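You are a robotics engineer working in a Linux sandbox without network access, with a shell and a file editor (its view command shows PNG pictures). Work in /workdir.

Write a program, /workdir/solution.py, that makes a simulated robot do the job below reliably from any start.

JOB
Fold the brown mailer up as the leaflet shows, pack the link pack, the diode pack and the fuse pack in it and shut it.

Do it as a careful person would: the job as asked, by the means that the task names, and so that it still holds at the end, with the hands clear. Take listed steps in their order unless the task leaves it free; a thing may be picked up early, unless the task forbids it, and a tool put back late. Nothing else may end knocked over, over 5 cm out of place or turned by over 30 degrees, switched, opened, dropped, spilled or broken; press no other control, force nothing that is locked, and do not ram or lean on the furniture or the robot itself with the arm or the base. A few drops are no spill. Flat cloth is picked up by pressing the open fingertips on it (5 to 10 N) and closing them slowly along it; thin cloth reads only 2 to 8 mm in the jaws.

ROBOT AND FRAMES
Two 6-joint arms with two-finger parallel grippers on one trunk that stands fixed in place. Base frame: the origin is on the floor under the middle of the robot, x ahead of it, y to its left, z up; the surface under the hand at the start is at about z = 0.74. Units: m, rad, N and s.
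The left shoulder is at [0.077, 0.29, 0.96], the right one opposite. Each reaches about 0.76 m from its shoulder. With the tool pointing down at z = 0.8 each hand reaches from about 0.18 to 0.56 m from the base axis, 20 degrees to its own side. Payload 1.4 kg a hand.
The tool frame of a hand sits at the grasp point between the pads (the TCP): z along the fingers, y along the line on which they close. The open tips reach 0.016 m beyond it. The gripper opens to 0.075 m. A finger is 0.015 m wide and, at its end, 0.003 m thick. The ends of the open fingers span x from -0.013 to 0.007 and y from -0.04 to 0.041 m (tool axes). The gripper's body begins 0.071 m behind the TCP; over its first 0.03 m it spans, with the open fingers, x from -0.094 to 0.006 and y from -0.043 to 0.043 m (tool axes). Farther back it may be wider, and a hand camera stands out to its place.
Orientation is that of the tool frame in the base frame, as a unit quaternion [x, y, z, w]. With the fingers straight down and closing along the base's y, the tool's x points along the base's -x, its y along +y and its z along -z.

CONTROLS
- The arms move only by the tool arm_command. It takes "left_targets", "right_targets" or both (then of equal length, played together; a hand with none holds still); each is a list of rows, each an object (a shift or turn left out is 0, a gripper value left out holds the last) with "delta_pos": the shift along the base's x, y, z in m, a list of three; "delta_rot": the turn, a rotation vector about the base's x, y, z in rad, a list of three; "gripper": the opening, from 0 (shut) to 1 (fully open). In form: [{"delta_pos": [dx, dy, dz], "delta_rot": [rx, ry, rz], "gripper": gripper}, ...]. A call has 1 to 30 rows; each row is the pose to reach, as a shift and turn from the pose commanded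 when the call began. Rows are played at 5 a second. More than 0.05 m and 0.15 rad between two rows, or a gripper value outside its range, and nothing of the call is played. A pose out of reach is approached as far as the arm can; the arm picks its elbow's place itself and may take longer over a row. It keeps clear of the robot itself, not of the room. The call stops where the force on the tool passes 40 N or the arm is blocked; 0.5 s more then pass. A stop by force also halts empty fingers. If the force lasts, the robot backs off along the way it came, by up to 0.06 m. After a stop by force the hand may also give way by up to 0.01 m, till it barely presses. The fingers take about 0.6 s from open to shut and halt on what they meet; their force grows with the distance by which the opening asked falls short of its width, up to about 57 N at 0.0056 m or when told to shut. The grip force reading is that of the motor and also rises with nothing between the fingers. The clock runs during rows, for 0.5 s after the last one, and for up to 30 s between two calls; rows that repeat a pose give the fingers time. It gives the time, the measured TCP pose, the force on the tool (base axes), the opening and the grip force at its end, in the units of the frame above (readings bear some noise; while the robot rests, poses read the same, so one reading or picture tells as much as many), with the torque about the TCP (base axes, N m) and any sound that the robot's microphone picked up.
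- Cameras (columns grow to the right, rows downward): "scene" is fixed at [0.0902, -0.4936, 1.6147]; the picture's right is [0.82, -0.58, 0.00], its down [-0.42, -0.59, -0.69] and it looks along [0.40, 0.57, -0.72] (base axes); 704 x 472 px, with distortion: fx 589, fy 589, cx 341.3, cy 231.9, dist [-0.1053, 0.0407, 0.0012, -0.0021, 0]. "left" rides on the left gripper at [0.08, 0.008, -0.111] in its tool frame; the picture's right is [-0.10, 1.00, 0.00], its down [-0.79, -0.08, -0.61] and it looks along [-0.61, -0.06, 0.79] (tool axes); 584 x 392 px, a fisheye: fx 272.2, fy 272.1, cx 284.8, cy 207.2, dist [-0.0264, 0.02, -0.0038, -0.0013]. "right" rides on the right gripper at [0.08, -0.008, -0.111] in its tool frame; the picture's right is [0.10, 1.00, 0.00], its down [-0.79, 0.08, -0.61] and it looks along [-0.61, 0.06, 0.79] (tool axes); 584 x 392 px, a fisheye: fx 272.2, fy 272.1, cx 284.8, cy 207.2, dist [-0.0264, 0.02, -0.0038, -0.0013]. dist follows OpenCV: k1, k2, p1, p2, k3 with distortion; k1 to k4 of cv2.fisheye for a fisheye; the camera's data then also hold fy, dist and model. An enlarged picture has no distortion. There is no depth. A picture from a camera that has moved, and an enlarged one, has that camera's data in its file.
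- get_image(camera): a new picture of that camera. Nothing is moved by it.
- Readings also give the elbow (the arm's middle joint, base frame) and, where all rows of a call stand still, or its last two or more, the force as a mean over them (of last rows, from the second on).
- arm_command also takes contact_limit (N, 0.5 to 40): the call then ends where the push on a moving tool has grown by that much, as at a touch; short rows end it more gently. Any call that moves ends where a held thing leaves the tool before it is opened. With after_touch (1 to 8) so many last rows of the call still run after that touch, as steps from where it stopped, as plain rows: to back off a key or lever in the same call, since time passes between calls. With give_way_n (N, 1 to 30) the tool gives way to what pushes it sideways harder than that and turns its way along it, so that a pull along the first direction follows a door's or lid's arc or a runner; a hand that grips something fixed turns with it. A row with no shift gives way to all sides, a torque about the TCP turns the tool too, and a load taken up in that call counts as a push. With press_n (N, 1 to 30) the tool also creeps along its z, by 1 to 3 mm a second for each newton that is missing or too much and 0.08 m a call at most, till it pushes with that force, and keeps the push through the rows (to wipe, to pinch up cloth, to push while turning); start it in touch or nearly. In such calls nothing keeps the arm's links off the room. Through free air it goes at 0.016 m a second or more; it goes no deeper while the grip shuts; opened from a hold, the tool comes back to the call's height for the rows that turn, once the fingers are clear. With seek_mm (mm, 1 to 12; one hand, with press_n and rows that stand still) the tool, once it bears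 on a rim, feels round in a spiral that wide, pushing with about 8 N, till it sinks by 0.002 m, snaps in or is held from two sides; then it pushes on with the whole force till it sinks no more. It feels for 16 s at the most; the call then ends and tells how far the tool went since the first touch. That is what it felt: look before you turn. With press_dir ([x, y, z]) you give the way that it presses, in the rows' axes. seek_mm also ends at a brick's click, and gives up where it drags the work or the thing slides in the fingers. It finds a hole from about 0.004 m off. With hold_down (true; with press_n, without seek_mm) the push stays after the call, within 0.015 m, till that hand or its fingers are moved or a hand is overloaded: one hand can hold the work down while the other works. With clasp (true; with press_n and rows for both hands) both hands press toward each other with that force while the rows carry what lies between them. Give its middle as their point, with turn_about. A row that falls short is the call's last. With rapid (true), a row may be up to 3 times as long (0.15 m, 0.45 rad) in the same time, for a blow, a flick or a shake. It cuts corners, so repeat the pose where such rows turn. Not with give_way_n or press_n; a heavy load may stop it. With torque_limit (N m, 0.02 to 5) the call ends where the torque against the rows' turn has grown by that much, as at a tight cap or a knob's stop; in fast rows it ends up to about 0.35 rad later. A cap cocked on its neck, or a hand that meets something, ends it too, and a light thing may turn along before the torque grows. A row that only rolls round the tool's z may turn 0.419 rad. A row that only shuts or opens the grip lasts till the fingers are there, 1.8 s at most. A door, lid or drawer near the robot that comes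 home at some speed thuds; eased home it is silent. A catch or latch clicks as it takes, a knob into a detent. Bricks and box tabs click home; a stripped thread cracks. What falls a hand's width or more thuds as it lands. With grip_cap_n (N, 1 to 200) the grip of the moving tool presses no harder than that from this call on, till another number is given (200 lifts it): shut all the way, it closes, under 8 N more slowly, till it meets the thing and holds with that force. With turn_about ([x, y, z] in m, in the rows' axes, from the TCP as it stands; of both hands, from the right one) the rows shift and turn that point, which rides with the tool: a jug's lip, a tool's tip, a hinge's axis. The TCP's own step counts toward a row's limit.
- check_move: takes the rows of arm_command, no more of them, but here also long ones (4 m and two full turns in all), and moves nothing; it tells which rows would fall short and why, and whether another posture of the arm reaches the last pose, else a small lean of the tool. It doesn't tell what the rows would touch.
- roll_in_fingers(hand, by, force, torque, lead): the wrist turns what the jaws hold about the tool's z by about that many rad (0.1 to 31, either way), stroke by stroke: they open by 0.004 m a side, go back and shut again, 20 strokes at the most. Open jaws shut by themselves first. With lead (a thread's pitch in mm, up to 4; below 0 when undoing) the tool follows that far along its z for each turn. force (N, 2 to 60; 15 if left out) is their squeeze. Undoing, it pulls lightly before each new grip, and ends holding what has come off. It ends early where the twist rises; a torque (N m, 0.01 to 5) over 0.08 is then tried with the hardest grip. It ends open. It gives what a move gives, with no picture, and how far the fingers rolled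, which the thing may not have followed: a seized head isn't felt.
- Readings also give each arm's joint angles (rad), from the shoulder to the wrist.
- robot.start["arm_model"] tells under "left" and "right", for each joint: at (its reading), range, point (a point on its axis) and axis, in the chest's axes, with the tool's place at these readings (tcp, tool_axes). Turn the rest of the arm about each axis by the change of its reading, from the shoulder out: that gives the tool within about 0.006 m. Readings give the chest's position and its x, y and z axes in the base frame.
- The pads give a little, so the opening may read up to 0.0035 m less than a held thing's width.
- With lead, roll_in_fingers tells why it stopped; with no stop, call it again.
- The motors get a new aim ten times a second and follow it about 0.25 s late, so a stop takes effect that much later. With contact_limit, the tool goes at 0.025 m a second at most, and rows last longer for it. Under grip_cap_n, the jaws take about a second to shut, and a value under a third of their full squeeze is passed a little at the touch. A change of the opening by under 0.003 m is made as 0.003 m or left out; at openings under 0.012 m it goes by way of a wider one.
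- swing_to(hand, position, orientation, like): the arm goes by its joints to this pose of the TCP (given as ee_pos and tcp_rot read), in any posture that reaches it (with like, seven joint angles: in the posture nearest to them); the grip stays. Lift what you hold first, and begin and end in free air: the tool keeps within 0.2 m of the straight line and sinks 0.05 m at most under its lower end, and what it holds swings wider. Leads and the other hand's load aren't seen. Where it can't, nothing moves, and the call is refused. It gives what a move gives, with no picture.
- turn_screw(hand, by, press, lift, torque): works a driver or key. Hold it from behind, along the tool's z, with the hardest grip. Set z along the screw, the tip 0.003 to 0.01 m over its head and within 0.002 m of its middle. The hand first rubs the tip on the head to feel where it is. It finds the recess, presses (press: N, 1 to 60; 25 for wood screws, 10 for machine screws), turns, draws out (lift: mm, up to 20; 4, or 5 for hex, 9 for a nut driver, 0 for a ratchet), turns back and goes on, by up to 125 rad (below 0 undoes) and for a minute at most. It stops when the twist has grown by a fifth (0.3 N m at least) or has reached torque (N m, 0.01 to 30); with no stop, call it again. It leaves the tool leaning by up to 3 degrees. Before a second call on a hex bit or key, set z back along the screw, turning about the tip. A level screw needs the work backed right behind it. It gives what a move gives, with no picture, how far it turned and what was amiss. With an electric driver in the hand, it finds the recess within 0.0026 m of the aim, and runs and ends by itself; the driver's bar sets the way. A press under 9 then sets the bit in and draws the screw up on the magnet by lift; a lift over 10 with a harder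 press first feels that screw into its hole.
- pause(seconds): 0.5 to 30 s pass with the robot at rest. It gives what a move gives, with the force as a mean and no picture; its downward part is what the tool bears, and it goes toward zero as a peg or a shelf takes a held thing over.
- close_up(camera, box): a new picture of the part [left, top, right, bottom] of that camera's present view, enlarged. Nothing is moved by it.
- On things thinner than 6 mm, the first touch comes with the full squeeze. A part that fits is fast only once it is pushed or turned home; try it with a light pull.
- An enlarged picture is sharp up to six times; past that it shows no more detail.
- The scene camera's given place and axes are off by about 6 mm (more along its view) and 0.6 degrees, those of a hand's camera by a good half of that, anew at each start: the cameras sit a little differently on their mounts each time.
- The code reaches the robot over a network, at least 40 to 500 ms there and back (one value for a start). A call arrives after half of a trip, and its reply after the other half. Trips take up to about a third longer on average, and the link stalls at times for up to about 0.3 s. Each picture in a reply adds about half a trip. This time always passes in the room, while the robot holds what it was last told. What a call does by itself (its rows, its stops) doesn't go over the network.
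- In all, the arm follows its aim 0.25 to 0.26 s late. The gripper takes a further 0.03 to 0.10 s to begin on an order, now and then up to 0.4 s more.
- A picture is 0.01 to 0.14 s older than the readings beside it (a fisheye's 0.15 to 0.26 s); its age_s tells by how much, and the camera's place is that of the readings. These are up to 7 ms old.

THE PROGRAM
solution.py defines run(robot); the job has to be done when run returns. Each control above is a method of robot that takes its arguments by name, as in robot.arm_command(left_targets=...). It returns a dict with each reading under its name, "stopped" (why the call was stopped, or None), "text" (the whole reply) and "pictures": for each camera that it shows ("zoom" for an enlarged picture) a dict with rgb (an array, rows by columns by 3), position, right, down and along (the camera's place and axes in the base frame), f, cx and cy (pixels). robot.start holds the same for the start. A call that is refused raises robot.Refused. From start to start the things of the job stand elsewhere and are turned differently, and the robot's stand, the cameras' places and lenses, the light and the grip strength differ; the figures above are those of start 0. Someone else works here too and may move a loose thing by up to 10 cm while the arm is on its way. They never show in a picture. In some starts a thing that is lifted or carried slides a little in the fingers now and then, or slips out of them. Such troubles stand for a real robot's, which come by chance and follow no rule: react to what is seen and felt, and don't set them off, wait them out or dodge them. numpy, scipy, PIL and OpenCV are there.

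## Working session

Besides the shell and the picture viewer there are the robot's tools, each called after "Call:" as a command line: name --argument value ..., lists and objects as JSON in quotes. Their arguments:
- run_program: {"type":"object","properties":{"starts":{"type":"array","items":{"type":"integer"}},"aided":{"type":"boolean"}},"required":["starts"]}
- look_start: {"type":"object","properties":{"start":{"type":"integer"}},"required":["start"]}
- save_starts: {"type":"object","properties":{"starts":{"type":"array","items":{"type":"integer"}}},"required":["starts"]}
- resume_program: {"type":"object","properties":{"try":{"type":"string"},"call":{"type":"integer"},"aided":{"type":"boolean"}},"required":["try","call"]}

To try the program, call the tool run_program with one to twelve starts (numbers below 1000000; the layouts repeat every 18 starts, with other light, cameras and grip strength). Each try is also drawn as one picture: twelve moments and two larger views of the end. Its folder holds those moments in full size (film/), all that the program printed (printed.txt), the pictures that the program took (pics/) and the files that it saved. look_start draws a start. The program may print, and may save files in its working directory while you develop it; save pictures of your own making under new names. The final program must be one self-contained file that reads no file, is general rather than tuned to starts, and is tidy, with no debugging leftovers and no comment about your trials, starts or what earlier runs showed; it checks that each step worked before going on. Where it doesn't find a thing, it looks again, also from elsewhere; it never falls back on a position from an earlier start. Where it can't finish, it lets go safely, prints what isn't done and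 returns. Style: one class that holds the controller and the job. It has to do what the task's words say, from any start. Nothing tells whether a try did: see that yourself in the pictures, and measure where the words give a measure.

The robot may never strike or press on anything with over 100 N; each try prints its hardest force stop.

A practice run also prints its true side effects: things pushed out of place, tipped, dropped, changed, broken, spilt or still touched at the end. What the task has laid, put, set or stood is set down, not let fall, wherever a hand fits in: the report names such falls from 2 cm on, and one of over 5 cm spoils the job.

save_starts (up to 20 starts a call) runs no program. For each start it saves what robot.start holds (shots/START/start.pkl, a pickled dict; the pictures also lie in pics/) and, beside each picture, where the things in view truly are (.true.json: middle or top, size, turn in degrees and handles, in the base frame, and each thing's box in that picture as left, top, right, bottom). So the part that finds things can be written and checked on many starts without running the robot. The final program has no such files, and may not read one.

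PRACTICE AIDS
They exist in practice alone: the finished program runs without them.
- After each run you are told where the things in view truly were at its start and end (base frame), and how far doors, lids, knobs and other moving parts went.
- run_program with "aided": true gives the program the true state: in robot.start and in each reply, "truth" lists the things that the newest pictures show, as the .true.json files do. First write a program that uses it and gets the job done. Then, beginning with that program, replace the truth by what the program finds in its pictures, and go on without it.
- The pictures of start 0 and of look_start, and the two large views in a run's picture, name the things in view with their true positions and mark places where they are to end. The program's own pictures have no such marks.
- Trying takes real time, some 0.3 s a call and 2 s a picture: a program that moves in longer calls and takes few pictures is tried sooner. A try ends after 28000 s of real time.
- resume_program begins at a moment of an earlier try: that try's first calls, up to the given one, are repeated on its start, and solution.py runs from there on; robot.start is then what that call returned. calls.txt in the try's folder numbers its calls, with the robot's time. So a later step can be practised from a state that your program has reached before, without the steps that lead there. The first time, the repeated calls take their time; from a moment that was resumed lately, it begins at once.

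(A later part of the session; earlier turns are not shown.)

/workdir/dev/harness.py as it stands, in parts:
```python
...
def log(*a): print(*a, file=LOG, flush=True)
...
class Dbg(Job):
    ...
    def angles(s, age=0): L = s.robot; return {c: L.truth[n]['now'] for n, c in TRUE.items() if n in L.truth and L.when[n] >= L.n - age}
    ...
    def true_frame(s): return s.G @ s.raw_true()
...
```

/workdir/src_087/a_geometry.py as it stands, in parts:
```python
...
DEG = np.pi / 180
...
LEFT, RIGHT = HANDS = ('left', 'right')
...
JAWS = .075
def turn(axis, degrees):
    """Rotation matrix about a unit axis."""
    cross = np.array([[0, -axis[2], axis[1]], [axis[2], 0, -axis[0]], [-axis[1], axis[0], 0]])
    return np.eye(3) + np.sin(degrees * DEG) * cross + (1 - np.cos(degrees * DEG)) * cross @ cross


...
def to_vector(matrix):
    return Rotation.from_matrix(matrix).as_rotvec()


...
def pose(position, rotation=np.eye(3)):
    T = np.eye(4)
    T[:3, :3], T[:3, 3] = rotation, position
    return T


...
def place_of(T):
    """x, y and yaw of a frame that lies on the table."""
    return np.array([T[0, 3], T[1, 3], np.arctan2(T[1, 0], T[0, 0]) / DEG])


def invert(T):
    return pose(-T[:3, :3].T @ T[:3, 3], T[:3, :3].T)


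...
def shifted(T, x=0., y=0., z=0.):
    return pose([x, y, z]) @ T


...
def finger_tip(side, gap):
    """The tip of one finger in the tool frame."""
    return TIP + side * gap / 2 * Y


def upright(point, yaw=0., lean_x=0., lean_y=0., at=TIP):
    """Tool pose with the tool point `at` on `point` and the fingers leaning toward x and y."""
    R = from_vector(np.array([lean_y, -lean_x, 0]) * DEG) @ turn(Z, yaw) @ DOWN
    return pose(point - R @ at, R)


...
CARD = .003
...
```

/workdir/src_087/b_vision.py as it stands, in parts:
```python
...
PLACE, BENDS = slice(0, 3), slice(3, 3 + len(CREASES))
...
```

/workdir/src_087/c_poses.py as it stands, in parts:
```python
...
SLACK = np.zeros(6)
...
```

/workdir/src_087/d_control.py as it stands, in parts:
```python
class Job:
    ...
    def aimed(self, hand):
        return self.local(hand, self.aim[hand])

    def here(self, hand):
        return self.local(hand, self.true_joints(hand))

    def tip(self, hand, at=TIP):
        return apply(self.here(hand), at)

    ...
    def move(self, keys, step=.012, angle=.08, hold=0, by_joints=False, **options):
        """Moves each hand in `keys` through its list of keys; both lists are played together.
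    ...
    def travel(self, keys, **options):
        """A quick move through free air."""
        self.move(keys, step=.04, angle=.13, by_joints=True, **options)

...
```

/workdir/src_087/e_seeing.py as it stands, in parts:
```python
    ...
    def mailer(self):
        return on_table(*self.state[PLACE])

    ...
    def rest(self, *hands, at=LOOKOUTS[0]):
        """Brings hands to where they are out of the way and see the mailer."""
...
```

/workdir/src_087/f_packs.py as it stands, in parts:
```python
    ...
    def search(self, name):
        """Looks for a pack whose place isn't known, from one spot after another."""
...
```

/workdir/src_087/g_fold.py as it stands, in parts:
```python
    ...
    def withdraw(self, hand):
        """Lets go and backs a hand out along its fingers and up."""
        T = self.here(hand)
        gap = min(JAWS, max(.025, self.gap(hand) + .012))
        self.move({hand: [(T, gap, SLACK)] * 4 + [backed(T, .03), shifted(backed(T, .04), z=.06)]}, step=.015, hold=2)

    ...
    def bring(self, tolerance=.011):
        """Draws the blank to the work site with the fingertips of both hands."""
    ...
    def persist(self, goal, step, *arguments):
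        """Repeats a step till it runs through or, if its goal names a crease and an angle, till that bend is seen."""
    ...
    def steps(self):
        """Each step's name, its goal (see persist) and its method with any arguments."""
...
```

```bash
cd /workdir && sed -n '99,101p' runs/087_start157/calls.txt | cut -c1-400; echo; cat runs/087_start157/printed.txt | head -20; cat dev/harness.py | head -120
```

```text
99 187.2 s arm_command
100 191.8 s arm_command
101 195.5 s arm_command

Setback: the front did not stay folded
Setback: the front did not stay folded
Setback: the front did not stay folded
Setback: the front did not stay folded
Stopped: the front did not stay folded. Not done: lift the front wall, raise the front wall
END lift the front wall 171 344  box(-1,2)0 li=20 ri=16


# ======================================================================= development harness
import pickle, time, traceback, sys, base64, zlib
TRUE = {'front wall': 'front', 'back wall': 'back', 'lid': 'lid', 'tuck flap': 'tuck'}
for _h in HANDS:
    TRUE.update({f'{_h} {a}': f'{_h} {b}' for a, b in {'front ear': 'front ear', 'back ear': 'back ear', 'outer wall': 'outer', 'wall top': 'top', 'inner wall': 'inner', 'lid wing': 'wing'}.items()})
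ABBR = {c: (''.join(w[0] for w in c.split()) if ' ' in c else c) for c in CREASES}
LOG = open('log.txt', 'a')
def log(*a): print(*a, file=LOG, flush=True)
def mm(v): return '(' + ','.join(f'{1000 * x:.0f}' for x in v) + ')'
class Link:
    def __init__(s, robot):
        s.robot, s.n, s.truth, s.when, s.pic, s.tt, s.t = robot, 0, {}, {}, None, 0, 0; s.note(robot.start); s.start, s.Refused = robot.start, robot.Refused
    def note(s, r):
        s.t = r.get('t', s.t)
        for t in r.get('truth') or []: n = t['name'].replace('brown mailer ', ''); s.truth[n] = t; s.when[n] = s.n
    def __getattr__(s, k):
        f = getattr(s.robot, k)
        def call(**kw):
            s.n += 1; r = f(**kw); s.note(r)
            if k == 'arm_command':
                odd = [l for l in r['text'].split('\n') if not re.match(r"right joints|left joints|stops so far", l) and not re.match(r'(t|(left|right)_[a-z_ ]+|chest [a-z]+|heard|truth[a-z ]*):', l) and l.strip()]
                if odd or r['stopped']: log('  TEXT', s.n, r['stopped'] and r['stopped'][:90], [l[:200] for l in odd[:3]])
            if k == 'get_image': s.pic = r['pictures'][kw['camera']]
            return r
        return call
class Dbg(Job):
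    G = None; nv = 0; step = ''; depth = 0; flags = ()
    def angles(s, age=0): L = s.robot; return {c: L.truth[n]['now'] for n, c in TRUE.items() if n in L.truth and L.when[n] >= L.n - age}
    def raw_true(s): m = s.robot.truth['brown mailer']; return on_table(*m['centre'][:2], m['yaw'] + 90) @ pose([-.0012, 0, 0])
    def true_frame(s): return s.G @ s.raw_true()
    def aided(s): return 'brown mailer' in s.robot.truth and s.G is not None
    def state_text(s):
        if not s.aided(): return ''
        d = place_of(invert(s.mailer()) @ s.true_frame()); tilt = s.robot.truth['brown mailer'].get('tilt')
        moved = ''; seen = s.__dict__.setdefault('packseen', {})
        for n in PACKS:
            t = s.robot.truth.get(n)
            if t and n in seen and np.linalg.norm(np.subtract(t['centre'], seen[n])) > .003: moved += f" [{n[:4]}{mm(t['centre'])}{t['yaw']:.0f},{t.get('tilt')}]"
            if t and (n not in seen or moved): seen[n] = t['centre']
        return moved + f' box{mm(d[:2])}{d[2]:.0f}' + (f' tilt{tilt}' if tilt else '') + ' ' + ' '.join(f'{ABBR[c]}={a:.0f}' for c, a in s.angles().items() if abs(a) > .5)
    def move(s, keys, *a, **k):
        f = sys._getframe(1)
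        while f.f_code.co_name in ('travel', 'move'): f = f.f_back
        try: Job.move(s, keys, *a, **k); stop = ''
        except RuntimeError as e: stop = ' STOP ' + str(e)[:160]; raise
        finally:
            txt = ' '.join(f"{h[0].upper()}{mm(s.tip(h))}e{mm(s.tip(h) - apply(s.aimed(h), TIP))}g{1000 * s.gap(h):.1f}f{np.round(np.array(s.reading[h + '_contact_force']) @ s.own_axes(h)).astype(int).tolist()}".replace(' ', '') for h in keys)
            heard = re.search(r'heard: [^\n]*', s.reading['text'])
            log(f"  {s.robot.n} t{s.robot.t:.0f} {f.f_code.co_name} {txt}{s.state_text()}{' ' + heard[0] if heard else ''}{locals().get('stop', ' CRASH')}")
    def view(s, h):
        v = Job.view(s, h); s.nv += 1; v['n'] = s.nv; L = s.robot
        pickle.dump(dict({k: v[k] for k in ('hand', 'mount', 'joints', 'n')}, picture=L.pic, truth=dict(L.truth), angles=s.angles(10 ** 6), fresh=s.angles(), state=s.state.copy(), G=s.G, step=s.step, call=L.n,
                         arms={h: s.true_joints(h) for h in HANDS}, gaps={h: s.gap(h) for h in HANDS}), open(f'v{s.nv:03d}.pkl', 'wb'))
        return v
    def survey(s):
        Job.survey(s)
        if 'brown mailer' in s.robot.truth: s.G = s.mailer() @ invert(s.raw_true())
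        log('  survey', np.round(s.state[PLACE], 3), {n: p and np.round(p[:3], 3).tolist() for n, p in s.packs.items()})
        pickle.dump(dict(state=s.state, obstacles=s.obstacles, walls=s.walls, packs=s.packs, G=s.G), open('survey.pkl', 'wb'))
    def choose_site(s): Job.choose_site(s); log('  site', np.round(place_of(s.site), 3))
    def slide(s, name, *a):
        log('  slide', name, np.round(s.packs[name][:3], 3), a[0], np.round(a[2], 3)); Job.slide(s, name, *a); s.pack_text(name)
    def pack_text(s, name):
        t = s.robot.truth.get(name); p = s.packs[name]
        log('  pack', name, p and np.round(p[:3], 3), 'true', t and s.aided() and (np.round(apply(s.G, t['centre']), 3), t['yaw'], t.get('tilt'), mm(apply(invert(s.raw_true()), t['centre']))))
    def hover(s, hand, name, *a): T = Job.hover(s, hand, name, *a); s.pack_text(name); return T
    def carry(s, hand, name, *a): Job.carry(s, hand, name, *a); s.pack_text(name)
    def locate(s, views, expected, *a, **k):
        before = s.state.copy(); t0 = time.process_time(); err = None
        err = not Job.locate(s, views, expected, *a, **k)
        pickle.dump(dict(views=[v['n'] for v in views], expected=expected, before=before, after=s.state.copy(), step=s.step), open(f'loc{views[0]["n"]:03d}.pkl', 'wb'))
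        txt = f'  LOC v{views[0]["n"]} {np.round(s.state[PLACE], 3)} {time.process_time() - t0:.1f}s {s.agreement:.2f}' + (f' ERR {err}' if err else '')
        if s.aided():
            d = place_of(invert(s.mailer()) @ s.true_frame()); A = s.angles(len(views)); bad = np.hypot(*d[:2]) > .004 or abs(d[2]) > 1.6
            txt += f' off{mm(d[:2])}{d[2]:.1f}' + (' BAD' if bad else '') + ' ' + ' '.join(f'{ABBR[c]}={a:.0f}/{s.bend(c):.0f}' + '!' * int(abs(a - s.bend(c)) > 6) for c, a in A.items() if abs(a - s.bend(c)) > 3 or c in expected)
            if HELP:
                err = None
                if bad: s.state[PLACE] = place_of(s.true_frame())
                for c, a in A.items():
                    if abs(a - s.bend(c)) > 6: s.state[BENDS][CREASES.index(c)] = a
                s.frame = s.mailer()
        else: txt += ' ' + ' '.join(f'{ABBR[c]}={s.bend(c):.0f}' for c in CREASES if abs(s.bend(c)) > 3)
        log(txt)
        return not err
    def look(s, *hands, **k):
        Job.look(s, *hands, **k)
        if EXTRA:
            for h in hands: EXTRA(s, h)
    def steps(s):
        return [(name, (i, name), *call) for i, (name, *call) in enumerate(Job.steps(s)) if FIRST <= i <= LAST]
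    def persist(s, tag, *a):
        i, name = tag; s.step = name; L = s.robot; log(f'== {i} {name} call {L.n} t {L.t:.0f}')
        pickle.dump(dict(job={k: v for k, v in s.__dict__.items() if k != 'robot'} | {'reading': {k: v for k, v in s.reading.items() if k not in ('pictures', 'truth', 'arm_model')}}, link=(L.n, L.truth, L.when), i=i), open(f'state{i:02d}.pkl', 'wb'))
        Job.persist(s, *a)
    def recover(s, e): log('  RECOVER', sys.exc_info()[1]); Job.recover(s, e)
def run(robot):
    link = Link(robot)
    if STATE:
        j = Dbg.__new__(Dbg); j.__dict__.update(STATE['job']); j.robot = link; link.n, link.truth, link.when = STATE['link']
    else: j = Dbg(link)
    try: MAIN(j)
    except Exception: log(traceback.format_exc()); print(traceback.format_exc()[-600:])
    log('END', j.step, link.n, link.t, j.state_text()); print('END', j.step, link.n, round(link.t), j.state_text())
STATE, FIRST, LAST, HELP, EXTRA, MAIN = None, 0, 99, False, None, lambda j: j.run()
```

View /workdir/runs/087_start157/film.png

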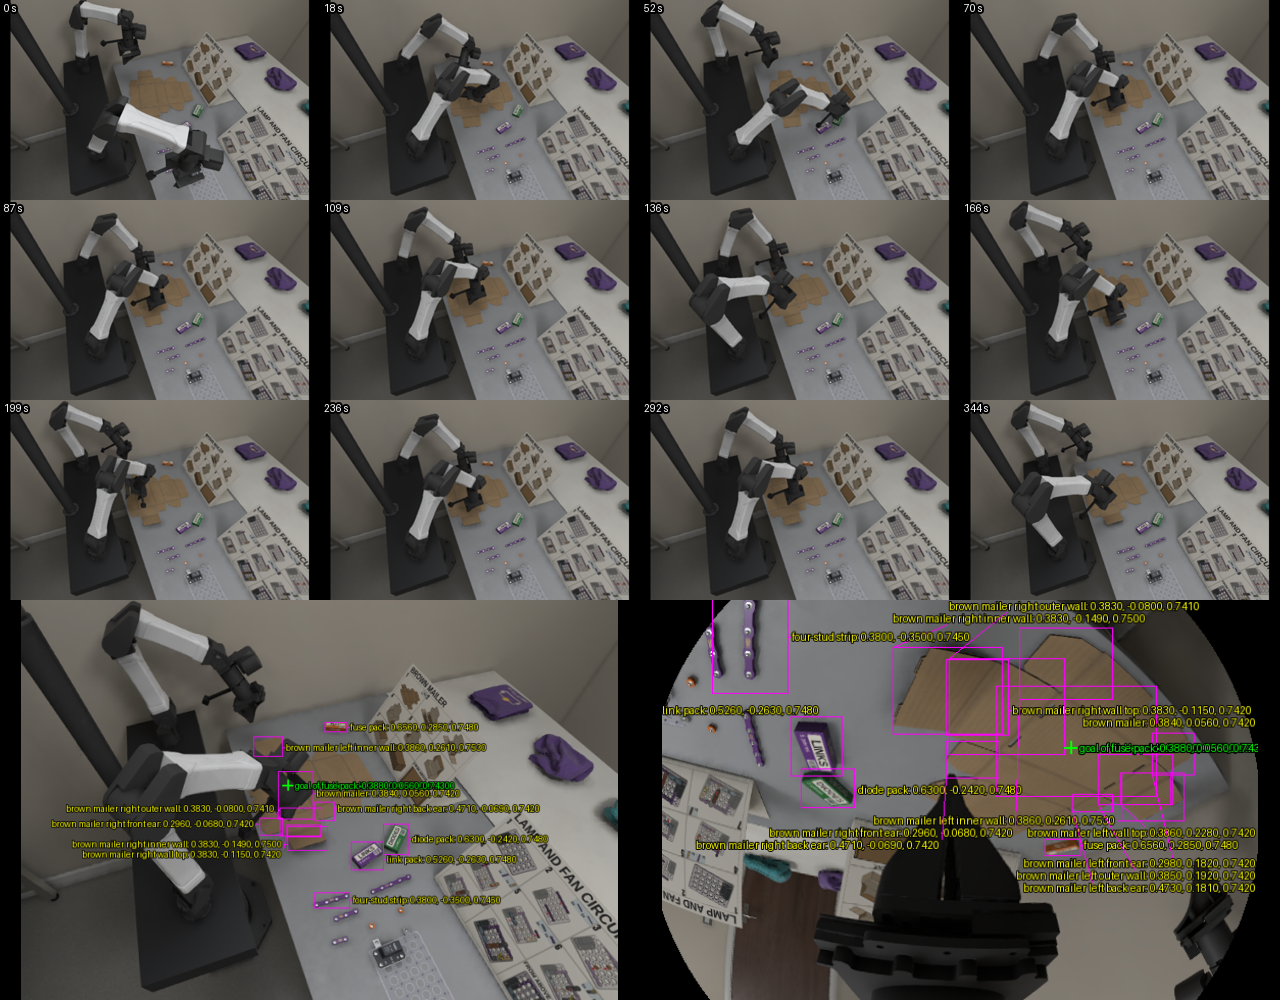

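```bash
cd /workdir && cat > /tmp/t20.py <<'E'
import re,glob,sys
import numpy as np
step=sys.argv[1]; ax=0 if step=='5' else 1
R=[]
for f in sorted(glob.glob('/workdir/runs/0[78]*/log.txt')):
    if f.split('/')[3]<'076': continue
    L=open(f).read().split('\n')
    try: i=[k for k,l in enumerate(L) if l.startswith('== '+step+' ')][0]
    except: continue
    j=([k for k,l in enumerate(L) if l.startswith('== %d '%(int(step)+1))]+[len(L)])[0]
    loc=[l for l in L[:i] if 'LOC' in l]
    if not loc: continue
    x=float(re.search(r'\[\s*([-\d.]+)',loc[-1])[1])
    rows=[l for l in L[i:j] if 'pinch_up' in l and 'TEXT' not in l]
    key={'5':'front','3':'li','4':'ri'}[step]
    for k in range(0,len(rows)-7,8):
        P=[]
        for l in rows[k:k+8]:
            m=re.search(r'[LR]\(([^)]*)\)e\(([^)]*)\)g([\d.]+)f\[([^\]]*)\]',l); b=re.search(r'box\(([^)]*)\)',l); a=re.search(key+r'=(\d+)',l)
            P.append((np.array(eval(m[1])),np.array(eval(m[2])),float(m[3]),np.array(eval(m[4])),np.array(eval(b[1])) if b else np.zeros(2),int(a[1]) if a else 0))
        sg=1 if ax==0 else -1
        c=lambda n:P[n][0][ax]-P[n][4][ax]*(1 if ax==0 or step=='3' else -1)
        R.append(f"{f.split('/')[3][:3]}_{f.split('/')[3][9:]:>3} x{x:.3f} a{k//8} hov{P[1][1][ax]:3d} toe {c(2)+sg*37.3:.0f} c {c(2):.0f} {c(3):.0f} {c(4):.0f} {c(5):.0f} z {P[2][0][2]} {P[3][0][2]} {P[4][0][2]} fz {P[3][3][2]} {P[4][3][2]} g {P[3][2]:.0f} {P[4][2]} {P[5][2]} {P[6][2]} ang {P[5][5]}>{P[6][5]}"+(' FAIL' if P[6][5]<35 else ''))
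print(len(R))
print('\n'.join(r for n,r in enumerate(R) if 'FAIL' in r or len(sys.argv)>2 and n%int(sys.argv[2])==0))
E
python3 /tmp/t20.py 5 2; python3 /tmp/t20.py 4 12; python3 /tmp/t20.py 3 12
```

```text
88
076_ 18 x0.368 a0 hov -3 toe -59 c -96 -96 -92 -91 z 5 1 0 fz 9 21 g 75 65.1 64.9 60.8 ang 8>47
076_ 22 x0.349 a0 hov -2 toe -56 c -93 -92 -92 -91 z 5 3 1 fz 11 22 g 75 62.9 60.8 60.8 ang 6>45
076_ 25 x0.378 a0 hov -3 toe -59 c -96 -96 -90 -95 z 4 0 0 fz 9 4 g 74 63.6 74.6 74.6 ang 0>0 FAIL
076_ 26 x0.339 a0 hov -9 toe -65 c -102 -96 -93 -94 z 6 3 1 fz 9 20 g 67 59.8 59.8 15.3 ang 5>0 FAIL
076_ 26 x0.339 a1 hov-10 toe -66 c -103 -99 -94 -91 z 7 3 3 fz 9 13 g 68 57.8 23.5 0.0 ang 0>0 FAIL
076_ 31 x0.378 a0 hov -7 toe -62 c -99 -96 -95 -95 z 5 2 0 fz 12 22 g 70 60.7 60.5 60.5 ang 6>45
077_ 36 x0.366 a0 hov -3 toe -60 c -97 -96 -92 -91 z 4 1 -1 fz 8 21 g 75 64.0 62.9 60.8 ang 8>47
077_ 39 x0.369 a0 hov -5 toe -58 c -95 -95 -93 -91 z 6 3 2 fz 10 24 g 75 65.1 61.1 60.8 ang 6>46
077_ 42 x0.347 a0 hov -4 toe -58 c -95 -96 -93 -91 z 4 1 -2 fz 9 20 g 75 64.7 64.5 60.5 ang 8>46
077_ 44 x0.349 a0 hov -3 toe -59 c -96 -96 -94 -93 z 5 3 1 fz 10 22 g 75 62.6 62.4 60.8 ang 6>45
077_ 46 x0.378 a0 hov -4 toe -59 c -96 -96 -97 -80 z 5 1 -1 fz 9 21 g 74 72.5 38.0 0.0 ang 0>0 FAIL
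077_ 46 x0.378 a1 hov -6 toe -59 c -96 -97 -95 -84 z 5 1 0 fz 8 20 g 75 68.5 44.7 0.0 ang 0>0 FAIL
077_ 46 x0.378 a2 hov -5 toe -59 c -96 -96 -91 -80 z 5 1 0 fz 9 21 g 75 64.3 40.7 0.0 ang 0>0 FAIL
077_ 49 x0.382 a0 hov -5 toe -58 c -95 -96 -95 -93 z 5 2 0 fz 9 21 g 75 61.8 60.3 60.0 ang 6>45
077_ 53 x0.382 a0 hov -3 toe -56 c -93 -93 -91 -90 z 6 3 2 fz 12 25 g 74 63.7 63.5 60.8 ang 7>46
080_ 46 x0.379 a0 hov -3 toe -59 c -96 -96 -91 -89 z 5 2 0 fz 12 21 g 74 60.9 60.1 59.8 ang 6>46
080_ 53 x0.382 a0 hov -3 toe -57 c -94 -93 -91 -90 z 6 3 2 fz 11 24 g 74 65.4 62.8 60.6 ang 6>46
080_ 58 x0.353 a0 hov -2 toe -56 c -93 -92 -89 -88 z 5 3 1 fz 11 24 g 74 62.4 62.4 60.8 ang 6>46
080_ 61 x0.383 a0 hov -2 toe -60 c -97 -96 -93 -92 z 4 0 -1 fz 9 20 g 75 65.3 65.0 60.7 ang 8>47
080_ 66 x0.371 a0 hov -3 toe -57 c -94 -93 -92 -91 z 6 4 3 fz 10 24 g 75 65.3 58.6 58.6 ang 7>45
080_ 69 x0.337 a0 hov -1 toe -55 c -92 -91 -87 -88 z 6 4 3 fz 11 24 g 75 65.6 64.8 61.0 ang 6>46
081_ 74 x0.369 a0 hov -3 toe -57 c -94 -93 -89 -88 z 5 1 0 fz 9 21 g 75 65.7 65.7 60.8 ang 8>48
081_ 76 x0.348 a0 hov -2 toe -55 c -92 -91 -91 -90 z 5 4 1 fz 11 22 g 75 62.5 62.3 60.7 ang 6>46
081_ 78 x0.342 a0 hov -2 toe -57 c -94 -91 -89 -90 z 5 2 0 fz 10 20 g 75 64.2 63.2 60.5 ang 6>46
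081_ 81 x0.371 a0 hov -2 toe -57 c -94 -94 -90 -91 z 5 3 2 fz 10 5 g 74 64.7 75.0 75.0 ang 0>0 FAIL
081_ 84 x0.372 a0 hov -4 toe -55 c -92 -92 -89 -89 z 6 3 3 fz 11 23 g 75 61.2 61.2 60.8 ang 7>46
081_ 89 x0.379 a0 hov -1 toe -53 c -90 -91 -88 -88 z 5 3 1 fz 12 23 g 75 65.3 64.7 60.6 ang 7>46
082_114 x0.344 a0 hov -2 toe -57 c -94 -93 -93 -91 z 4 1 -1 fz 8 19 g 74 64.6 64.6 61.0 ang 7>46
082_116 x0.348 a0 hov -3 toe -58 c -95 -94 -93 -92 z 5 3 1 fz 11 22 g 74 63.6 63.6 61.2 ang 6>45
082_119 x0.376 a0 hov -2 toe -59 c -96 -96 -91 -91 z 4 1 -1 fz 9 19 g 75 63.4 60.5 60.1 ang 7>46
082_121 x0.381 a0 hov -4 toe -58 c -95 -95 -94 -93 z 4 3 0 fz 10 21 g 75 61.4 61.4 60.4 ang 6>45
082_123 x0.341 a0 hov -3 toe -55 c -92 -92 -91 -90 z 6 4 2 fz 9 22 g 74 61.8 61.5 60.6 ang 6>46
082_125 x0.372 a0 hov -2 toe -55 c -92 -92 -90 -88 z 6 3 2 fz 11 24 g 75 67.8 63.6 60.9 ang 6>46
083_128 x0.368 a0 hov -5 toe -57 c -94 -94 -90 -90 z 5 1 0 fz 9 20 g 75 64.0 63.0 60.7 ang 8>48
083_130 x0.356 a0 hov -2 toe -56 c -93 -93 -91 -90 z 5 3 1 fz 10 23 g 75 63.7 62.9 60.8 ang 6>46
083_131 x0.336 a0 hov  1 toe -51 c -88 -88 -86 -88 z 6 3 2 fz 6 13 g 75 68.0 67.8 0.6 ang 6>10 FAIL
083_131 x0.336 a1 hov -3 toe -57 c -94 -92 -88 -90 z 6 3 1 fz 6 18 g 75 64.0 63.8 60.0 ang 15>54
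083_133 x0.379 a0 hov -2 toe -59 c -96 -95 -92 -91 z 4 1 -1 fz 8 19 g 75 63.2 63.2 60.8 ang 7>47
083_136 x0.381 a0 hov -4 toe -58 c -95 -95 -93 -91 z 5 2 0 fz 10 21 g 75 62.7 60.8 60.6 ang 6>46
083_139 x0.376 a0 hov -3 toe -60 c -97 -96 -94 -91 z 4 2 0 fz 9 20 g 75 61.2 60.9 60.7 ang 6>45
087_127 x0.337 a0 hov -1 toe -56 c -93 -92 -92 -91 z 4 3 1 fz 11 18 g 75 63.6 63.4 60.8 ang 6>45
087_141 x0.336 a0 hov -2 toe -55 c -92 -92 -90 -90 z 5 3 2 fz 10 17 g 74 63.8 63.4 60.5 ang 6>46
087_149 x0.337 a0 hov -3 toe -57 c -94 -93 -91 -91 z 4 1 0 fz 11 18 g 74 63.6 63.2 60.5 ang 7>46
087_157 x0.381 a0 hov -4 toe -58 c -95 -95 -93 -92 z 5 2 0 fz 10 22 g 75 61.9 60.8 15.5 ang 6>0 FAIL
087_157 x0.381 a1 hov -3 toe -55 c -92 -93 -95 -85 z 4 3 0 fz 12 24 g 75 62.3 31.0 0.0 ang 0>0 FAIL
087_157 x0.381 a2 hov -4 toe -59 c -96 -95 -97 -80 z 5 3 0 fz 12 22 g 75 61.6 22.3 0.0 ang 0>0 FAIL
087_157 x0.381 a3 hov -3 toe -58 c -95 -95 -99 -78 z 5 4 1 fz 13 23 g 75 58.0 11.5 0.0 ang 0>0 FAIL
087_159 x0.341 a0 hov -3 toe -56 c -93 -92 -91 -91 z 5 4 2 fz 10 19 g 75 63.2 62.9 60.6 ang 6>46
087_167 x0.334 a0 hov -3 toe -55 c -92 -91 -89 -91 z 4 2 1 fz 11 16 g 75 64.4 60.5 60.5 ang 6>46
80
076_ 18 x0.364 a0 hov  1 toe 172 c 209 210 205 205 z 4 1 0 fz 9 20 g 74 65.7 65.4 58.4 ang 6>50
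076_ 24 x0.343 a0 hov  0 toe 171 c 208 207 204 205 z 3 1 -1 fz 8 18 g 74 67.9 67.5 34.3 ang 6>13 FAIL
077_ 42 x0.348 a0 hov  1 toe 173 c 210 209 205 206 z 2 1 -1 fz 9 19 g 75 66.4 65.9 60.9 ang 7>50
080_ 49 x0.381 a0 hov  4 toe 176 c 213 214 209 209 z 4 1 -1 fz 10 21 g 74 62.6 60.9 16.2 ang 8>11 FAIL
080_ 53 x0.381 a0 hov  2 toe 174 c 211 211 207 206 z 5 2 1 fz 9 21 g 75 63.5 61.3 58.4 ang 7>50
081_ 76 x0.350 a0 hov  2 toe 173 c 210 210 206 206 z 5 2 1 fz 9 21 g 75 65.3 63.8 58.3 ang 7>50
082_115 x0.382 a0 hov  1 toe 172 c 209 209 206 206 z 3 1 -1 fz 10 19 g 75 66.1 65.8 18.6 ang 6>16 FAIL
082_116 x0.350 a0 hov  2 toe 176 c 213 212 207 207 z 4 1 -1 fz 9 19 g 74 63.2 63.2 58.8 ang 7>50
083_130 x0.354 a0 hov  1 toe 174 c 211 211 207 204 z 5 2 1 fz 9 22 g 75 63.4 61.1 58.5 ang 7>50
087_145 x0.336 a0 hov  0 toe 174 c 211 211 207 205 z 4 2 0 fz 9 22 g 75 63.7 61.4 58.4 ang 7>50
087_157 x0.376 a0 hov  2 toe 173 c 210 211 209 209 z 4 1 -1 fz 10 20 g 74 66.6 64.4 37.4 ang 8>16 FAIL
84
076_ 18 x0.367 a0 hov  1 toe 173 c 210 210 207 207 z 3 -1 -1 fz 18 20 g 75 68.6 68.4 61.2 ang 6>50
076_ 35 x0.377 a0 hov  3 toe 174 c 211 211 208 208 z 4 0 0 fz 19 22 g 74 68.4 68.4 6.7 ang 6>7 FAIL
077_ 41 x0.338 a0 hov -1 toe 172 c 209 210 206 204 z 4 1 1 fz 24 23 g 74 69.6 65.2 58.6 ang 6>51
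077_ 42 x0.344 a0 hov  1 toe 175 c 212 212 207 211 z 4 1 0 fz 19 20 g 74 65.1 52.5 25.8 ang 8>6 FAIL
077_ 49 x0.381 a0 hov  2 toe 173 c 210 211 207 205 z 3 -1 -2 fz 16 19 g 75 66.4 66.1 0.0 ang 7>0 FAIL
080_ 46 x0.381 a0 hov  2 toe 173 c 210 210 205 206 z 4 1 0 fz 13 17 g 75 64.5 61.3 58.8 ang 8>50
080_ 58 x0.352 a0 hov  1 toe 174 c 211 211 209 208 z 3 0 -1 fz 18 20 g 75 67.1 65.9 24.2 ang 7>16 FAIL
081_ 74 x0.371 a0 hov  0 toe 173 c 210 211 208 207 z 3 -1 0 fz 16 15 g 75 64.2 63.5 57.7 ang 7>50
081_ 75 x0.371 a0 hov  2 toe 174 c 211 211 206 209 z 4 1 1 fz 15 4 g 75 65.3 75.0 75.0 ang 0>0 FAIL
081_ 76 x0.349 a0 hov  0 toe 172 c 209 211 208 207 z 4 -1 -1 fz 19 21 g 75 69.3 69.1 0.0 ang 6>12 FAIL
082_108 x0.364 a0 hov  1 toe 172 c 209 209 205 205 z 3 -1 -1 fz 19 22 g 75 66.8 63.0 58.2 ang 7>50
083_127 x0.337 a0 hov  2 toe 173 c 210 211 206 205 z 2 -1 -2 fz 15 20 g 75 65.2 64.8 57.6 ang 7>50
083_138 x0.379 a0 hov  1 toe 171 c 208 209 206 206 z 4 0 0 fz 19 22 g 75 67.3 66.3 9.9 ang 7>7 FAIL
083_143 x0.376 a0 hov  0 toe 173 c 210 210 207 208 z 4 0 0 fz 19 21 g 75 66.0 63.3 58.7 ang 7>50
```

```bash
cd /workdir && cat dev/mk.py; ls dev; sed -n 260,560p src/g_fold.py
```

```text
#!/usr/bin/env python3
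"""mk.py [RUN STEP] [NAME=value ...] [extra.py] : solution.py = src + harness"""
import sys,glob,pickle,base64,zlib
src=''.join(open(f).read() for f in sorted(glob.glob('/workdir/src/*.py')))+open('/workdir/dev/harness.py').read()
pos=[a for a in sys.argv[1:] if '=' not in a and not a.endswith('.py')]
if pos:
    f=glob.glob(f'/workdir/runs/{pos[0]}*/state{int(pos[1]):02d}.pkl')[0]; raw=open(f,'rb').read(); st=pickle.loads(raw)
    src+=f"STATE=pickle.loads(zlib.decompress(base64.b64decode({base64.b64encode(zlib.compress(raw))!r}))); FIRST={st['i']}\n"; print('try',f.split('/')[-2],'call',st['link'][0])
for a in sys.argv[1:]:
    if a.endswith('.py'): src+=open(a).read()
    elif '=' in a: src+=a+'\n'
open('/workdir/solution.py','w').write(src); compile(src,'solution.py','exec')
an1.py
an2.py
b.sh
cal0.py
cal_0.py
cal_4.py
chain.py
chain_ok.py
core.py
design.py
dry.py
dry2.py
dry3.py
dryp.py
e1.py
e10.py
e11.py
e12.py
e13.py
e14.py
e15.py
e16.py
e17.py
e18.py
e19.py
e2.py
e20.py
e21.py
e22.py
e23.py
e24.py
e25.py
e26.py
e27.py
e28.py
e29.py
e3.py
e30.py
e31.py
e32.py
e4.py
e5.py
e6.py
e7.py
e8.py
e9.py
ed.py
flat.py
harness.py
lay.py
lg.py
lg.sh
lib.py
lp.py
lp2.py
misfit_old.txt
mk.py
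mk2.py
mont.py
p.sh
pin.py
pk.py
pk2.py
pk3.py
plan.py
pu.py
pv.py
r.py
rb.py
rect.py
sb.py
sd.py
shape.py
side.py
st.py
steps.py
top.py
vis.py
vt.py
vt2.py
x1.py
x86.py
    def hold_lid(self, hand):
        """Has a hand hold the mailer down by its lid, at a place where the other hand reaches its side."""
        if (self.holder, self.held) == (hand, 'lid'):
            return self.shift_tray(.03)
        if not self.holder and not self.is_braced():
            self.raise_back()
        if self.holder == hand:
            self.hold_lid(OTHER[hand])
        self.grip_from_side(hand, self.lid_grip(.162, .083, 122))
        self.take_hold(hand, 'lid', wing_grip(88, 0, .162, .083, 122), [-3, 0, -18], -.001)
        self.shift_tray(.016)

    def roll_side(self, hand):
        """Raises a side wall, from wherever it stands, rolls its flap over the ears and locks it."""
        self.hold_lid(OTHER[hand])
        outer, flap = self.bend(f'{hand} outer'), self.bend(f'{hand} top') + self.bend(f'{hand} inner')
        if self.attempt and outer < 8 and flap < 45:
            # A back ear that is not quite in lies on the wall and keeps it down.
            self.fold_back_ear(hand)
        if (self.attempt or hand == RIGHT) and outer < 38:
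            self.bend_wing_back(hand)
        if outer < 38 and flap < 42:
            self.push_flap(hand, outer, outer + flap)
        else:
            # A flap that has been bent far is too limp to carry the wall up.
            if outer < 38:
                self.push_corner(hand, outer)
            self.push_outer_wall(hand)
        self.lock_side(hand)

    def bend_wing_back(self, hand):
        """Bends a wing, such as the one by which the lid was raised, out of the side flap's way."""
        self.grip_from_side(hand, wing_grip(89, 3, .176, .126, 122))
        self.move({hand: (wing_grip(90, -13, .176, .126, 122), 0, X)}, hold=5)
        self.release(hand, 'wing')
        self.look(hand, expected={f'{hand} wing': -5})

    def push_flap(self, hand, outer, heading):
        """Raises a side wall by its flap, first by the flap's edge and then on its face."""
        def ahead(path):
            return [(max(outer, at[0]), *at[1:]) for at in path if at[1] > heading - 4]

        if heading < 60:
            start = flap_edge_push(outer, heading, np.interp(heading, [22, 58], [22, 28]), .016)
        else:
            start = flap_face_push(outer, heading, .044, 32, 0, 0)[0]
        clearance = .0125 + .0025 * self.attempt + .0001 * heading * (heading > 30)
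        start, lead = shifted(start, y=clearance), self.hold_lead
        # Leaning the lid back takes its wing further out of the way.
        self.lean_back(lead + .002)
        self.travel({hand: (shifted(start, 0, -.005 * (heading < 30), .05), 0)})
        self.move({hand: creeping(shifted(start, y=np.clip(self.lag(hand)[1], -.002, .006)))}, step=.02)
        keys = [(flap_edge_push(*at), 0, [0, -1.4, .7])
                for at in ahead([(0, 22, 23, .016), (8, 38, 25, .018), (22, 58, 28, .02)])]
        keys += [flap_face_push(*at) for at in ahead([(40, 82, .044, 32, 0, 1.1), (58, 106, .042, 34, .02, 1.2)])]
        self.move({hand: keys}, step=.01)
        if self.lag(hand)[1] < -.009:
            raise RuntimeError('the side flap caught on something')
        self.move({hand: [flap_face_push(76, 130, .042, 30, .06, 1.2), flap_face_push(88, 152, .043, 26, JAWS, 1.3)]},
                  step=.01)
        self.lean_back(lead)
        self.move({hand: flap_pinch(175, .036, 26)}, step=.006, hold=2, grip_cap_n=12)
        if self.lag(hand)[1] < -.018:
            raise RuntimeError('the finger ran off the side flap')
        self.move({hand: flap_pinch(192, .036, 24)}, step=.004)

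    def push_corner(self, hand, outer):
        """Bends a side wall up by its upper edge, so that it stays at half height."""
        start = shifted(corner_push(outer)[0], y=.016)
        self.travel({hand: (shifted(start, 0, .032, .085), 0)})
        self.move({hand: [shifted(start, 0, .028, .022), *creeping(start)]}, step=.02)
        self.sweep(hand, corner_push, lambda angle: 1.5 + .02 * angle, (outer, outer + 22, 68, 92), 3)
        self.ease_off(hand, corner_push, ((70, 1), (45, 0)), (0, .06, .04))
        self.look(hand, expected={f'{hand} outer': 48})
        if self.bend(f'{hand} outer') < 35:
            raise RuntimeError('the side wall did not come up')

    def push_outer_wall(self, hand):
        """Stands up a side wall from half height with the outer finger, while the inner one bends its flap over."""
        def key(y, z, gap, force):
            return astride([.021, y, z], 44, -30, finger_tip(-1, gap)), gap, -force * Y

        self.travel({hand: key(.18, .14, JAWS, 0)})
        self.move({hand: [key(.175, .094, JAWS, 0), key(.14, .09, JAWS, 1), key(.115, .082, JAWS, 1)]}, step=.012)
        for at in ((.1, .08, JAWS, 1), (.092, .078, .06, 2), (.082, .076, .05, 4), (.072, .074, .044, 5)):
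            self.move({hand: key(*at)}, step=.006, hold=3, grip_cap_n=12)

    def lock_side(self, hand):
        """Pinches the inner wall against the outer one and presses them down till the tabs click."""
        self.clicked = False
        self.move({hand: [flap_pinch(208, .036, 22), flap_pinch(220, .037, 19), flap_pinch(232, .038, 15)]}, step=.004)
        T, _, force = flap_pinch(255, .041, 4)
        self.move({hand: (T, .0165, force)}, step=.006)
        self.move({hand: palm_press(.026, 0, 0)}, hold=4)
        if not .006 < self.gap(hand) < .024:
            raise RuntimeError('the inner wall did not come down inside the ears')
        self.move({hand: palm_press(.011, 0, 14)}, step=.006, hold=6, grip_cap_n=8)
        for gap in (.01, .0094, .0107):
            self.press_wall(hand, gap)
        self.move({hand: palm_press(.008, .018, 20)}, hold=4, grip_cap_n=20)
        T = palm_press(.012, 0, 0)[0]
        self.move({hand: [(T, .026, SLACK), shifted(T, z=.02), shifted(T, z=.085)]}, step=.025, hold=1)
        locked = dict.fromkeys(sprung_side(hand), 90)
        self.assume({f'{hand} front ear': 88, f'{hand} back ear': 88, **sprung_side(hand)})
        self.look(hand, expected=locked)
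        # Only the outer wall shows in outline. It stays upright once the tabs hold, and they click only once.
        holds = self.bend(f'{hand} outer') > 78 and (self.clicked or self.attempt > 0)
        self.assume(locked if holds else {f'{hand} top': 40, f'{hand} inner': 72})

    def press_wall(self, hand, gap):
        """Presses a side wall's top ever harder with the gripper's body, while the jaws only guide it, till it clicks."""
        if not self.clicked:
            self.move({hand: [palm_press(.016, .015, 0)] * 3 + [palm_press(.016, gap, 0)]}, hold=3, grip_cap_n=12)
        for force in (8, 14, 18, 22, 25):
            if not self.clicked:
                self.move({hand: palm_press(.011, gap, force)}, step=.006, hold=3, grip_cap_n=12)

    def sweep(self, hand, push_at, force_at, stages, seconds, holder_push=None):
        """Pushes a flap through its arc in stages, correcting for how far the fingertips trail at each."""
        lead = np.zeros(3)
        for first, last in zip(stages, stages[1:]):
            for angles in (np.linspace(first, last, int((last - first) / 14) + 2)[1:], [last], [last]):
                keys = {hand: [(shifted(T, *axes @ lead), 0, axes[:, 2] * force_at(angle))
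                               for angle, (T, axes) in zip(angles, map(push_at, angles))]}
                if holder_push:
                    keys[self.holder] = [(self.hold, 0, self.hold_push + holder_push(angle)) for angle in angles]
                self.move(keys, step=.011, angle=.12, hold=int(5 * seconds) * (last == stages[-1]))
                T, axes = push_at(last)
                error = axes.T @ (apply(T, TIP) - self.tip(hand))
                if error[2] > .025 or np.linalg.norm(error[:2]) > .03:
                    raise RuntimeError('the flap would not give way')
                lead = np.clip(lead + .8 * error, -.016, .016)
                if error[2] < .008:
                    break

    def ease_off(self, hand, push_at, forces, away):
        """Lets a flap spring back against the fingertips and takes them away."""
        keys = [(push_at(angle)[0], 0, push_at(angle)[1][:, 2] * force) for angle, force in forces]
        self.move({hand: keys + [shifted(keys[-1][0], *away)]}, step=.02, angle=.14)

    def hold_lid_high(self, hand):
        """Has a hand hold the lid from the side, which leaves the tuck flap and the other wing free."""
        if (self.holder, self.held) == (hand, 'top'):
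            return
        if not self.holder:
            self.shift_tray(.04)
        steep, T = (self.lid_grip(.172, .072, heading) for heading in (130, 112))
        self.travel({hand: [(shifted(steep, -.08, .1, .04), .045), shifted(steep, 0, .094, .04)]})
        self.move({hand: [backed(T, .02), T]}, step=.025)
        self.grip(hand, T)
        self.take_hold(hand, 'top', wing_grip(88, 0, .172, .072, 112), [0, 0, -12])

    def grip_front(self, hand):
        front = 89 if self.is_braced() else self.bend('front')
        T = panel('front', front=front) @ invert(panel('front', front=90)) @ FRONT_HOLD
        # A free lid may lean over the wall. Met from the front, it only swings back.
        is_in_the_way = not self.holder and self.bend('tuck') > 45
        self.travel({hand: (shifted(T, -.03 * is_in_the_way, 0, .06), .034)})
        self.move({hand: [shifted(T, z=.04), T]}, step=.02)
        self.grip(hand, T)
        return T

    def hold_front(self, hand):
        if not self.holder:
            self.shift_tray(.04)
        if (self.holder, self.held) != (hand, 'front'):
            self.take_hold(hand, 'front', self.grip_front(hand), [0, 0, -13])

    def fold_tuck(self, hand):
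        self.hold_lid_high(OTHER[hand])
        start = shifted(tuck_push(0)[0], .022)
        self.travel({hand: [(shifted(start, -.05, .12), 0), shifted(start, 0, .09, .01)]})
        self.move({hand: start}, step=.025)
        self.sweep(hand, tuck_push, lambda angle: np.interp(angle, [0, 15, 45], [1, 4, 5.6]),
                   (0, 30, 42, 60, 80, 105, 127), 6,
                   lambda angle: np.interp(angle, [0, 20, 60, 120], [0, 2, 2.5, 0]) * X)
        self.ease_off(hand, tuck_push, ((105, 1.5), (80, 0), (55, 0)), (-.01, .115, 0))
        if self.attempt:
            # The flap's edge doesn't show against every background; a second full push counts unless it is seen up.
            self.assume({'lid': 0, 'tuck': 78})
        self.look(hand, expected={'tuck': 78})

    def fold_wing(self, hand, lid_is_free):
        """Folds a wing in and, since it shows only from the far side, frees the other hand to look at it."""
        def push_at(angle):
            return wing_push(angle, lid_is_free, .003 * min(2, self.attempt))

        wing, start = f'{hand} wing', shifted(push_at(0)[0], .018)
        (self.hold_front if lid_is_free else self.hold_lid_high)(OTHER[hand])
        # A free lid gives way, so its wing takes a second push.
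        for _ in range(1 + lid_is_free):
            self.travel({hand: (shifted(start, 0, .04, .03), 0)})
            self.move({hand: start}, step=.025)
            self.sweep(hand, push_at, lambda angle: .5 + .017 * angle, (0, 70, 120, 140, 158), 3.5)
            self.ease_off(hand, push_at, ((130, .8), (100, 0), (70, 0)), (-.03, .05, .02))
            self.assume({wing: 88})
            self.look(hand)
        if lid_is_free:
            self.let_go()
        else:
            self.hold_front(hand)
        if self.attempt < 2:
            self.assume({wing: 0})
        self.look(OTHER[hand], expected={wing: 88})

    def shut(self, hand):
        """Pinches the tuck flap to the lid, leads it in behind the front wall and presses the lid down."""
        def stage(keys, gain=.8, **options):
            self.move({hand: [(shifted(T, *lead), gap, push) for T, gap, push in keys]}, **options)
            if self.lag(hand)[2] < -.021:
                self.rise_from_lid(hand, JAWS)
                raise RuntimeError('the lid caught on the tray')
            lead[:] = np.clip(lead + gain * (apply(keys[-1][0], TIP) - self.tip(hand)), -.015, .015)

        def pinch(angle, *rest):
            return tuck_pinch(max(angle, lid), *rest)

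        if self.attempt and self.bend('lid') < 30:
            # This far open, only a wing can have stopped the lid.
            for side in HANDS:
                self.fold_wing(side, True)
        self.let_go()
        lead, lid = np.zeros(3), self.bend('lid') * (self.bend('lid') > 15)
        start, gap, _ = pinch(0, 66, .042, 0, .06) if lid < 66 else lid_press(lid - 8, 4, 0, .026, .06)
        self.travel({hand: [(shifted(start, -.05, .04, .03), gap), shifted(start, z=.015)]})
        if lid < 66:
            stage([pinch(0, 80, .042, 0, .058), pinch(3, 97, .04, 1, .054), pinch(6, 110, .038, 1.5, .046)],
                  step=.007, grip_cap_n=14)
            stage([pinch(9, 118, .037, 1.5), pinch(13, 122, .036, 2)], step=.006, hold=1)
            stage([pinch(24, 122, .036, 2), pinch(36, 122, .036, 2)], step=.009)
            stage([pinch(46, 122, .036, 1.5), pinch(56, 121, .036, 1.5)], step=.009)
            stage([pinch(68, 118, .036, 1.5)], gain=.5, step=.008)
            stage([lid_press(69, 26, 2, .032, .046), lid_press(71, 15, 2.5, .028, .055),
                   lid_press(75, 4, 3, .026, .06)], gain=0, step=.006)
        stage([lid_press(83, -4, 4, .025, .06), lid_press(92, -8, 6, .024, .06), lid_press(92, -8, 10, .024, .06)],
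              step=.008, hold=2)
        self.wait(12)
        self.rise_from_lid(hand, .06)
        self.assume({'tuck': 88, 'left wing': 90, 'right wing': 90})
        self.look(*HANDS, expected={'lid': 90})

    def rise_from_lid(self, hand, gap):
        """Takes a hand off the lid, high enough to clear it if it springs open."""
        T = self.here(hand)
        above = shifted(T, z=.23 - self.tip(hand)[2])
        self.move({hand: [(T, gap, SLACK)] * 4 + [above, shifted(above, -.03, .09)]}, step=.025, angle=.13)

    # ------------------------------------------------------------------ the job

    def recover(self, expected):
        """After a mishap: renews the hold on the mailer, takes the free hands away and looks."""
        self.carrying, self.frame = False, self.mailer()
        if self.holder and not (self.is_held() and self.agreement >= RECOGNISED):
            self.holder = self.held = None
        if self.holder:
            self.steady()
        elif not self.is_braced() and self.bend('back') > 20:
            expected = {'back': self.bend('back') / 2, **expected}
            self.assume({'back': 0})
        free = [hand for hand in HANDS if hand != self.holder]
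        for hand in free:
            self.withdraw(hand)
        self.look(*free, expected=expected)

    def persist(self, goal, step, *arguments):
        """Repeats a step till it runs through or, if its goal names a crease and an angle, till that bend is seen."""
        def unbent():
            return {crease: angle for crease, angle in goal.items() if self.bend(crease) < angle}

        for self.attempt in range(4):
            try:
                step(*arguments)
                if not unbent():
                    return
                trouble = f'the {next(iter(goal))} did not stay folded'
            except RuntimeError as error:
                trouble = str(error)
                self.recover(after_mishap(unbent()))
                if goal and not unbent():
                    return
            print(f'Setback: {trouble}')
        raise RuntimeError(trouble)

    def steps(self):
        """Each step's name, its goal (see persist) and its method with any arguments."""
        return [('find the blank', {}, self.survey),
                ('make room', {}, self.clear_site),
                ('bring the blank', {}, self.bring),
                *((f'lift the {hand} flap', {f'{hand} inner': 12}, self.lift_flap, hand) for hand in HANDS),
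                ('lift the front wall', {'front': 12}, self.lift_front),
                ('raise the front wall', {'front': 75}, self.raise_front),
                ('raise the back wall', {'back': 65}, self.raise_back),
                *((f'fold the {hand} {ear}', {f'{hand} {ear}': 60}, step, hand) for hand in (RIGHT, LEFT)
                  for ear, step in (('back ear', self.fold_back_ear), ('front ear', self.fold_front_ear))),
                *((f'roll in the {hand} side', {f'{hand} top': 60}, self.roll_side, hand) for hand in HANDS),
                *((f'pack the {name}', {}, self.pack, name) for name in PACKS),
                ('fold the tuck flap', {'tuck': 55}, self.fold_tuck, RIGHT),
                *((f'fold the {hand} wing', {f'{hand} wing': 60}, self.fold_wing, hand, hand == LEFT)
                  for hand in (RIGHT, LEFT)),
                ('shut the lid', {'lid': 82}, self.shut, LEFT)]
```

```bash
cd /workdir && cat > dev/x88.py <<'E'
def trial(self, tx=-.052, dip=2.5, force=None, cap1=10, cap2=15, lean=None, limit=0, first=14, rows=19, ease=0):
    hand, outward, width = RIGHT, -X, .069 + (tx + .052)
    l0, f0 = (np.interp(self.mailer()[0, 3], [.336, .35], values) for values in ((-12, -20), (15, 18)))
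    turned = (-90, 0, l0 if lean is None else lean); force = force or f0; toe = [tx, .06, CARD]
    toe, side = np.array(toe), -np.sign(upright(toe, *turned)[:3, 1] @ outward)
    edge = toe @ outward + width
    def rolled(angle, gap=JAWS):
        R = turn(np.cross(outward, Z), angle)
        return pose(toe - R @ toe, R) @ upright(toe, *turned, finger_tip(side, gap + .002))
    out = []
    def note():
        d = place_of(invert(self.mailer()) @ self.true_frame()); c = 1000 * (self.tip(hand)[0] - d[0]); g = 1000 * self.gap(hand)
        out.append(f"[{c - g / 2:.0f} {c + g / 2:.0f} g{g:.1f} F{self.reading['right_finger_force']:.0f} a{self.angles().get('front', -1):.0f}]")
    self.travel({hand: (shifted(rolled(4), z=.04), JAWS)})
    self.move({hand: shifted(rolled(4), z=.008)})
    self.move({hand: [(rolled(4), JAWS, -2 * Z)] * 2 + [(rolled(4), JAWS, -first * Z)]}, step=.004)
    toe[:2] = self.tip(hand, finger_tip(side, JAWS + .002))[:2]
    width = edge - toe @ outward
    gap = min(JAWS, width + .009)
    self.move({hand: [(rolled(4, gap), gap), rolled(1, gap), rolled(-dip, gap)]}, hold=1, grip_cap_n=20); note()
    short = to_vector(self.here(hand)[:3, :3] @ self.aimed(hand)[:3, :3].T) @ np.cross(outward, Z) / DEG
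    flat = -dip - np.clip(short, 0, 3)
    self.move({hand: [(rolled(flat, gap), gap, -force * Z), (rolled(flat, width), limit)]}, hold=2, grip_cap_n=cap1); note()
    if ease:
        # pull the hand inward so that the outer finger is drawn to the edge
        self.move({hand: [(rolled(flat, width), None, -force * Z + ease * X)]}, hold=2); note()
    self.move({hand: [(rolled(angle, width), 0, -force * Z) for angle in np.linspace(flat, 5, rows)]}); note()
    self.move({hand: [rolled(angle, self.gap(hand)) for angle in np.linspace(12, 25, 2)]}, hold=3, grip_cap_n=cap2); note()
    ok = self.angles().get('front', 0) > 18
    self.move({hand: [(rolled(25), JAWS, -10 * Z)] * 3 + [(rolled(24), JAWS, SLACK), shifted(rolled(24), z=.006), shifted(rolled(24), z=.045)]}, step=.02)
    return ok, f'short {short:.1f} ' + ''.join(out)
VARIANTS = [dict(), dict(tx=-.049), dict(dip=1), dict(cap2=10), dict(force=12), dict(lean=-10), dict(dip=1, tx=-.049), dict(ease=5),
            dict(cap1=20, cap2=20), dict(dip=-.5), dict(dip=4, limit=.06), dict(cap1=6, cap2=9)]
def MAIN(j):
    for name, *call in j.steps(): j.persist(*call)
    for n, v in enumerate(VARIANTS * 2):
        try:
            j.state[PLACE] = place_of(j.true_frame()); j.frame = j.mailer()
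            j.bring(.02)
            ok, txt = trial(j, **v)
            log(f'TRIAL {n % len(VARIANTS)} {v} x{j.mailer()[0, 3]:.3f} {"ok" if ok else "FAIL"} {txt}')
        except RuntimeError as e:
            log(f'TRIAL {n % len(VARIANTS)} {v} ERROR {e}'); j.withdraw(RIGHT)
        j.rest(RIGHT)
E
python3 dev/mk.py LAST=2 dev/x88.py && grep -n "def run" -A22 src/g_fold.py | head -50
```

```text
571:    def run(self):
572-        steps = self.steps()
573-        for done, (_, *step) in enumerate(steps):
574-            try:
575-                self.persist(*step)
576-            except (RuntimeError, self.robot.Refused) as error:
577-                print(f'Stopped: {error}. Not done: ' + ', '.join(name for name, *_ in steps[done:]))
578-                self.stand_down()
579-                return
580-
581-
582:def run(robot):
583-    Job(robot).run()
```

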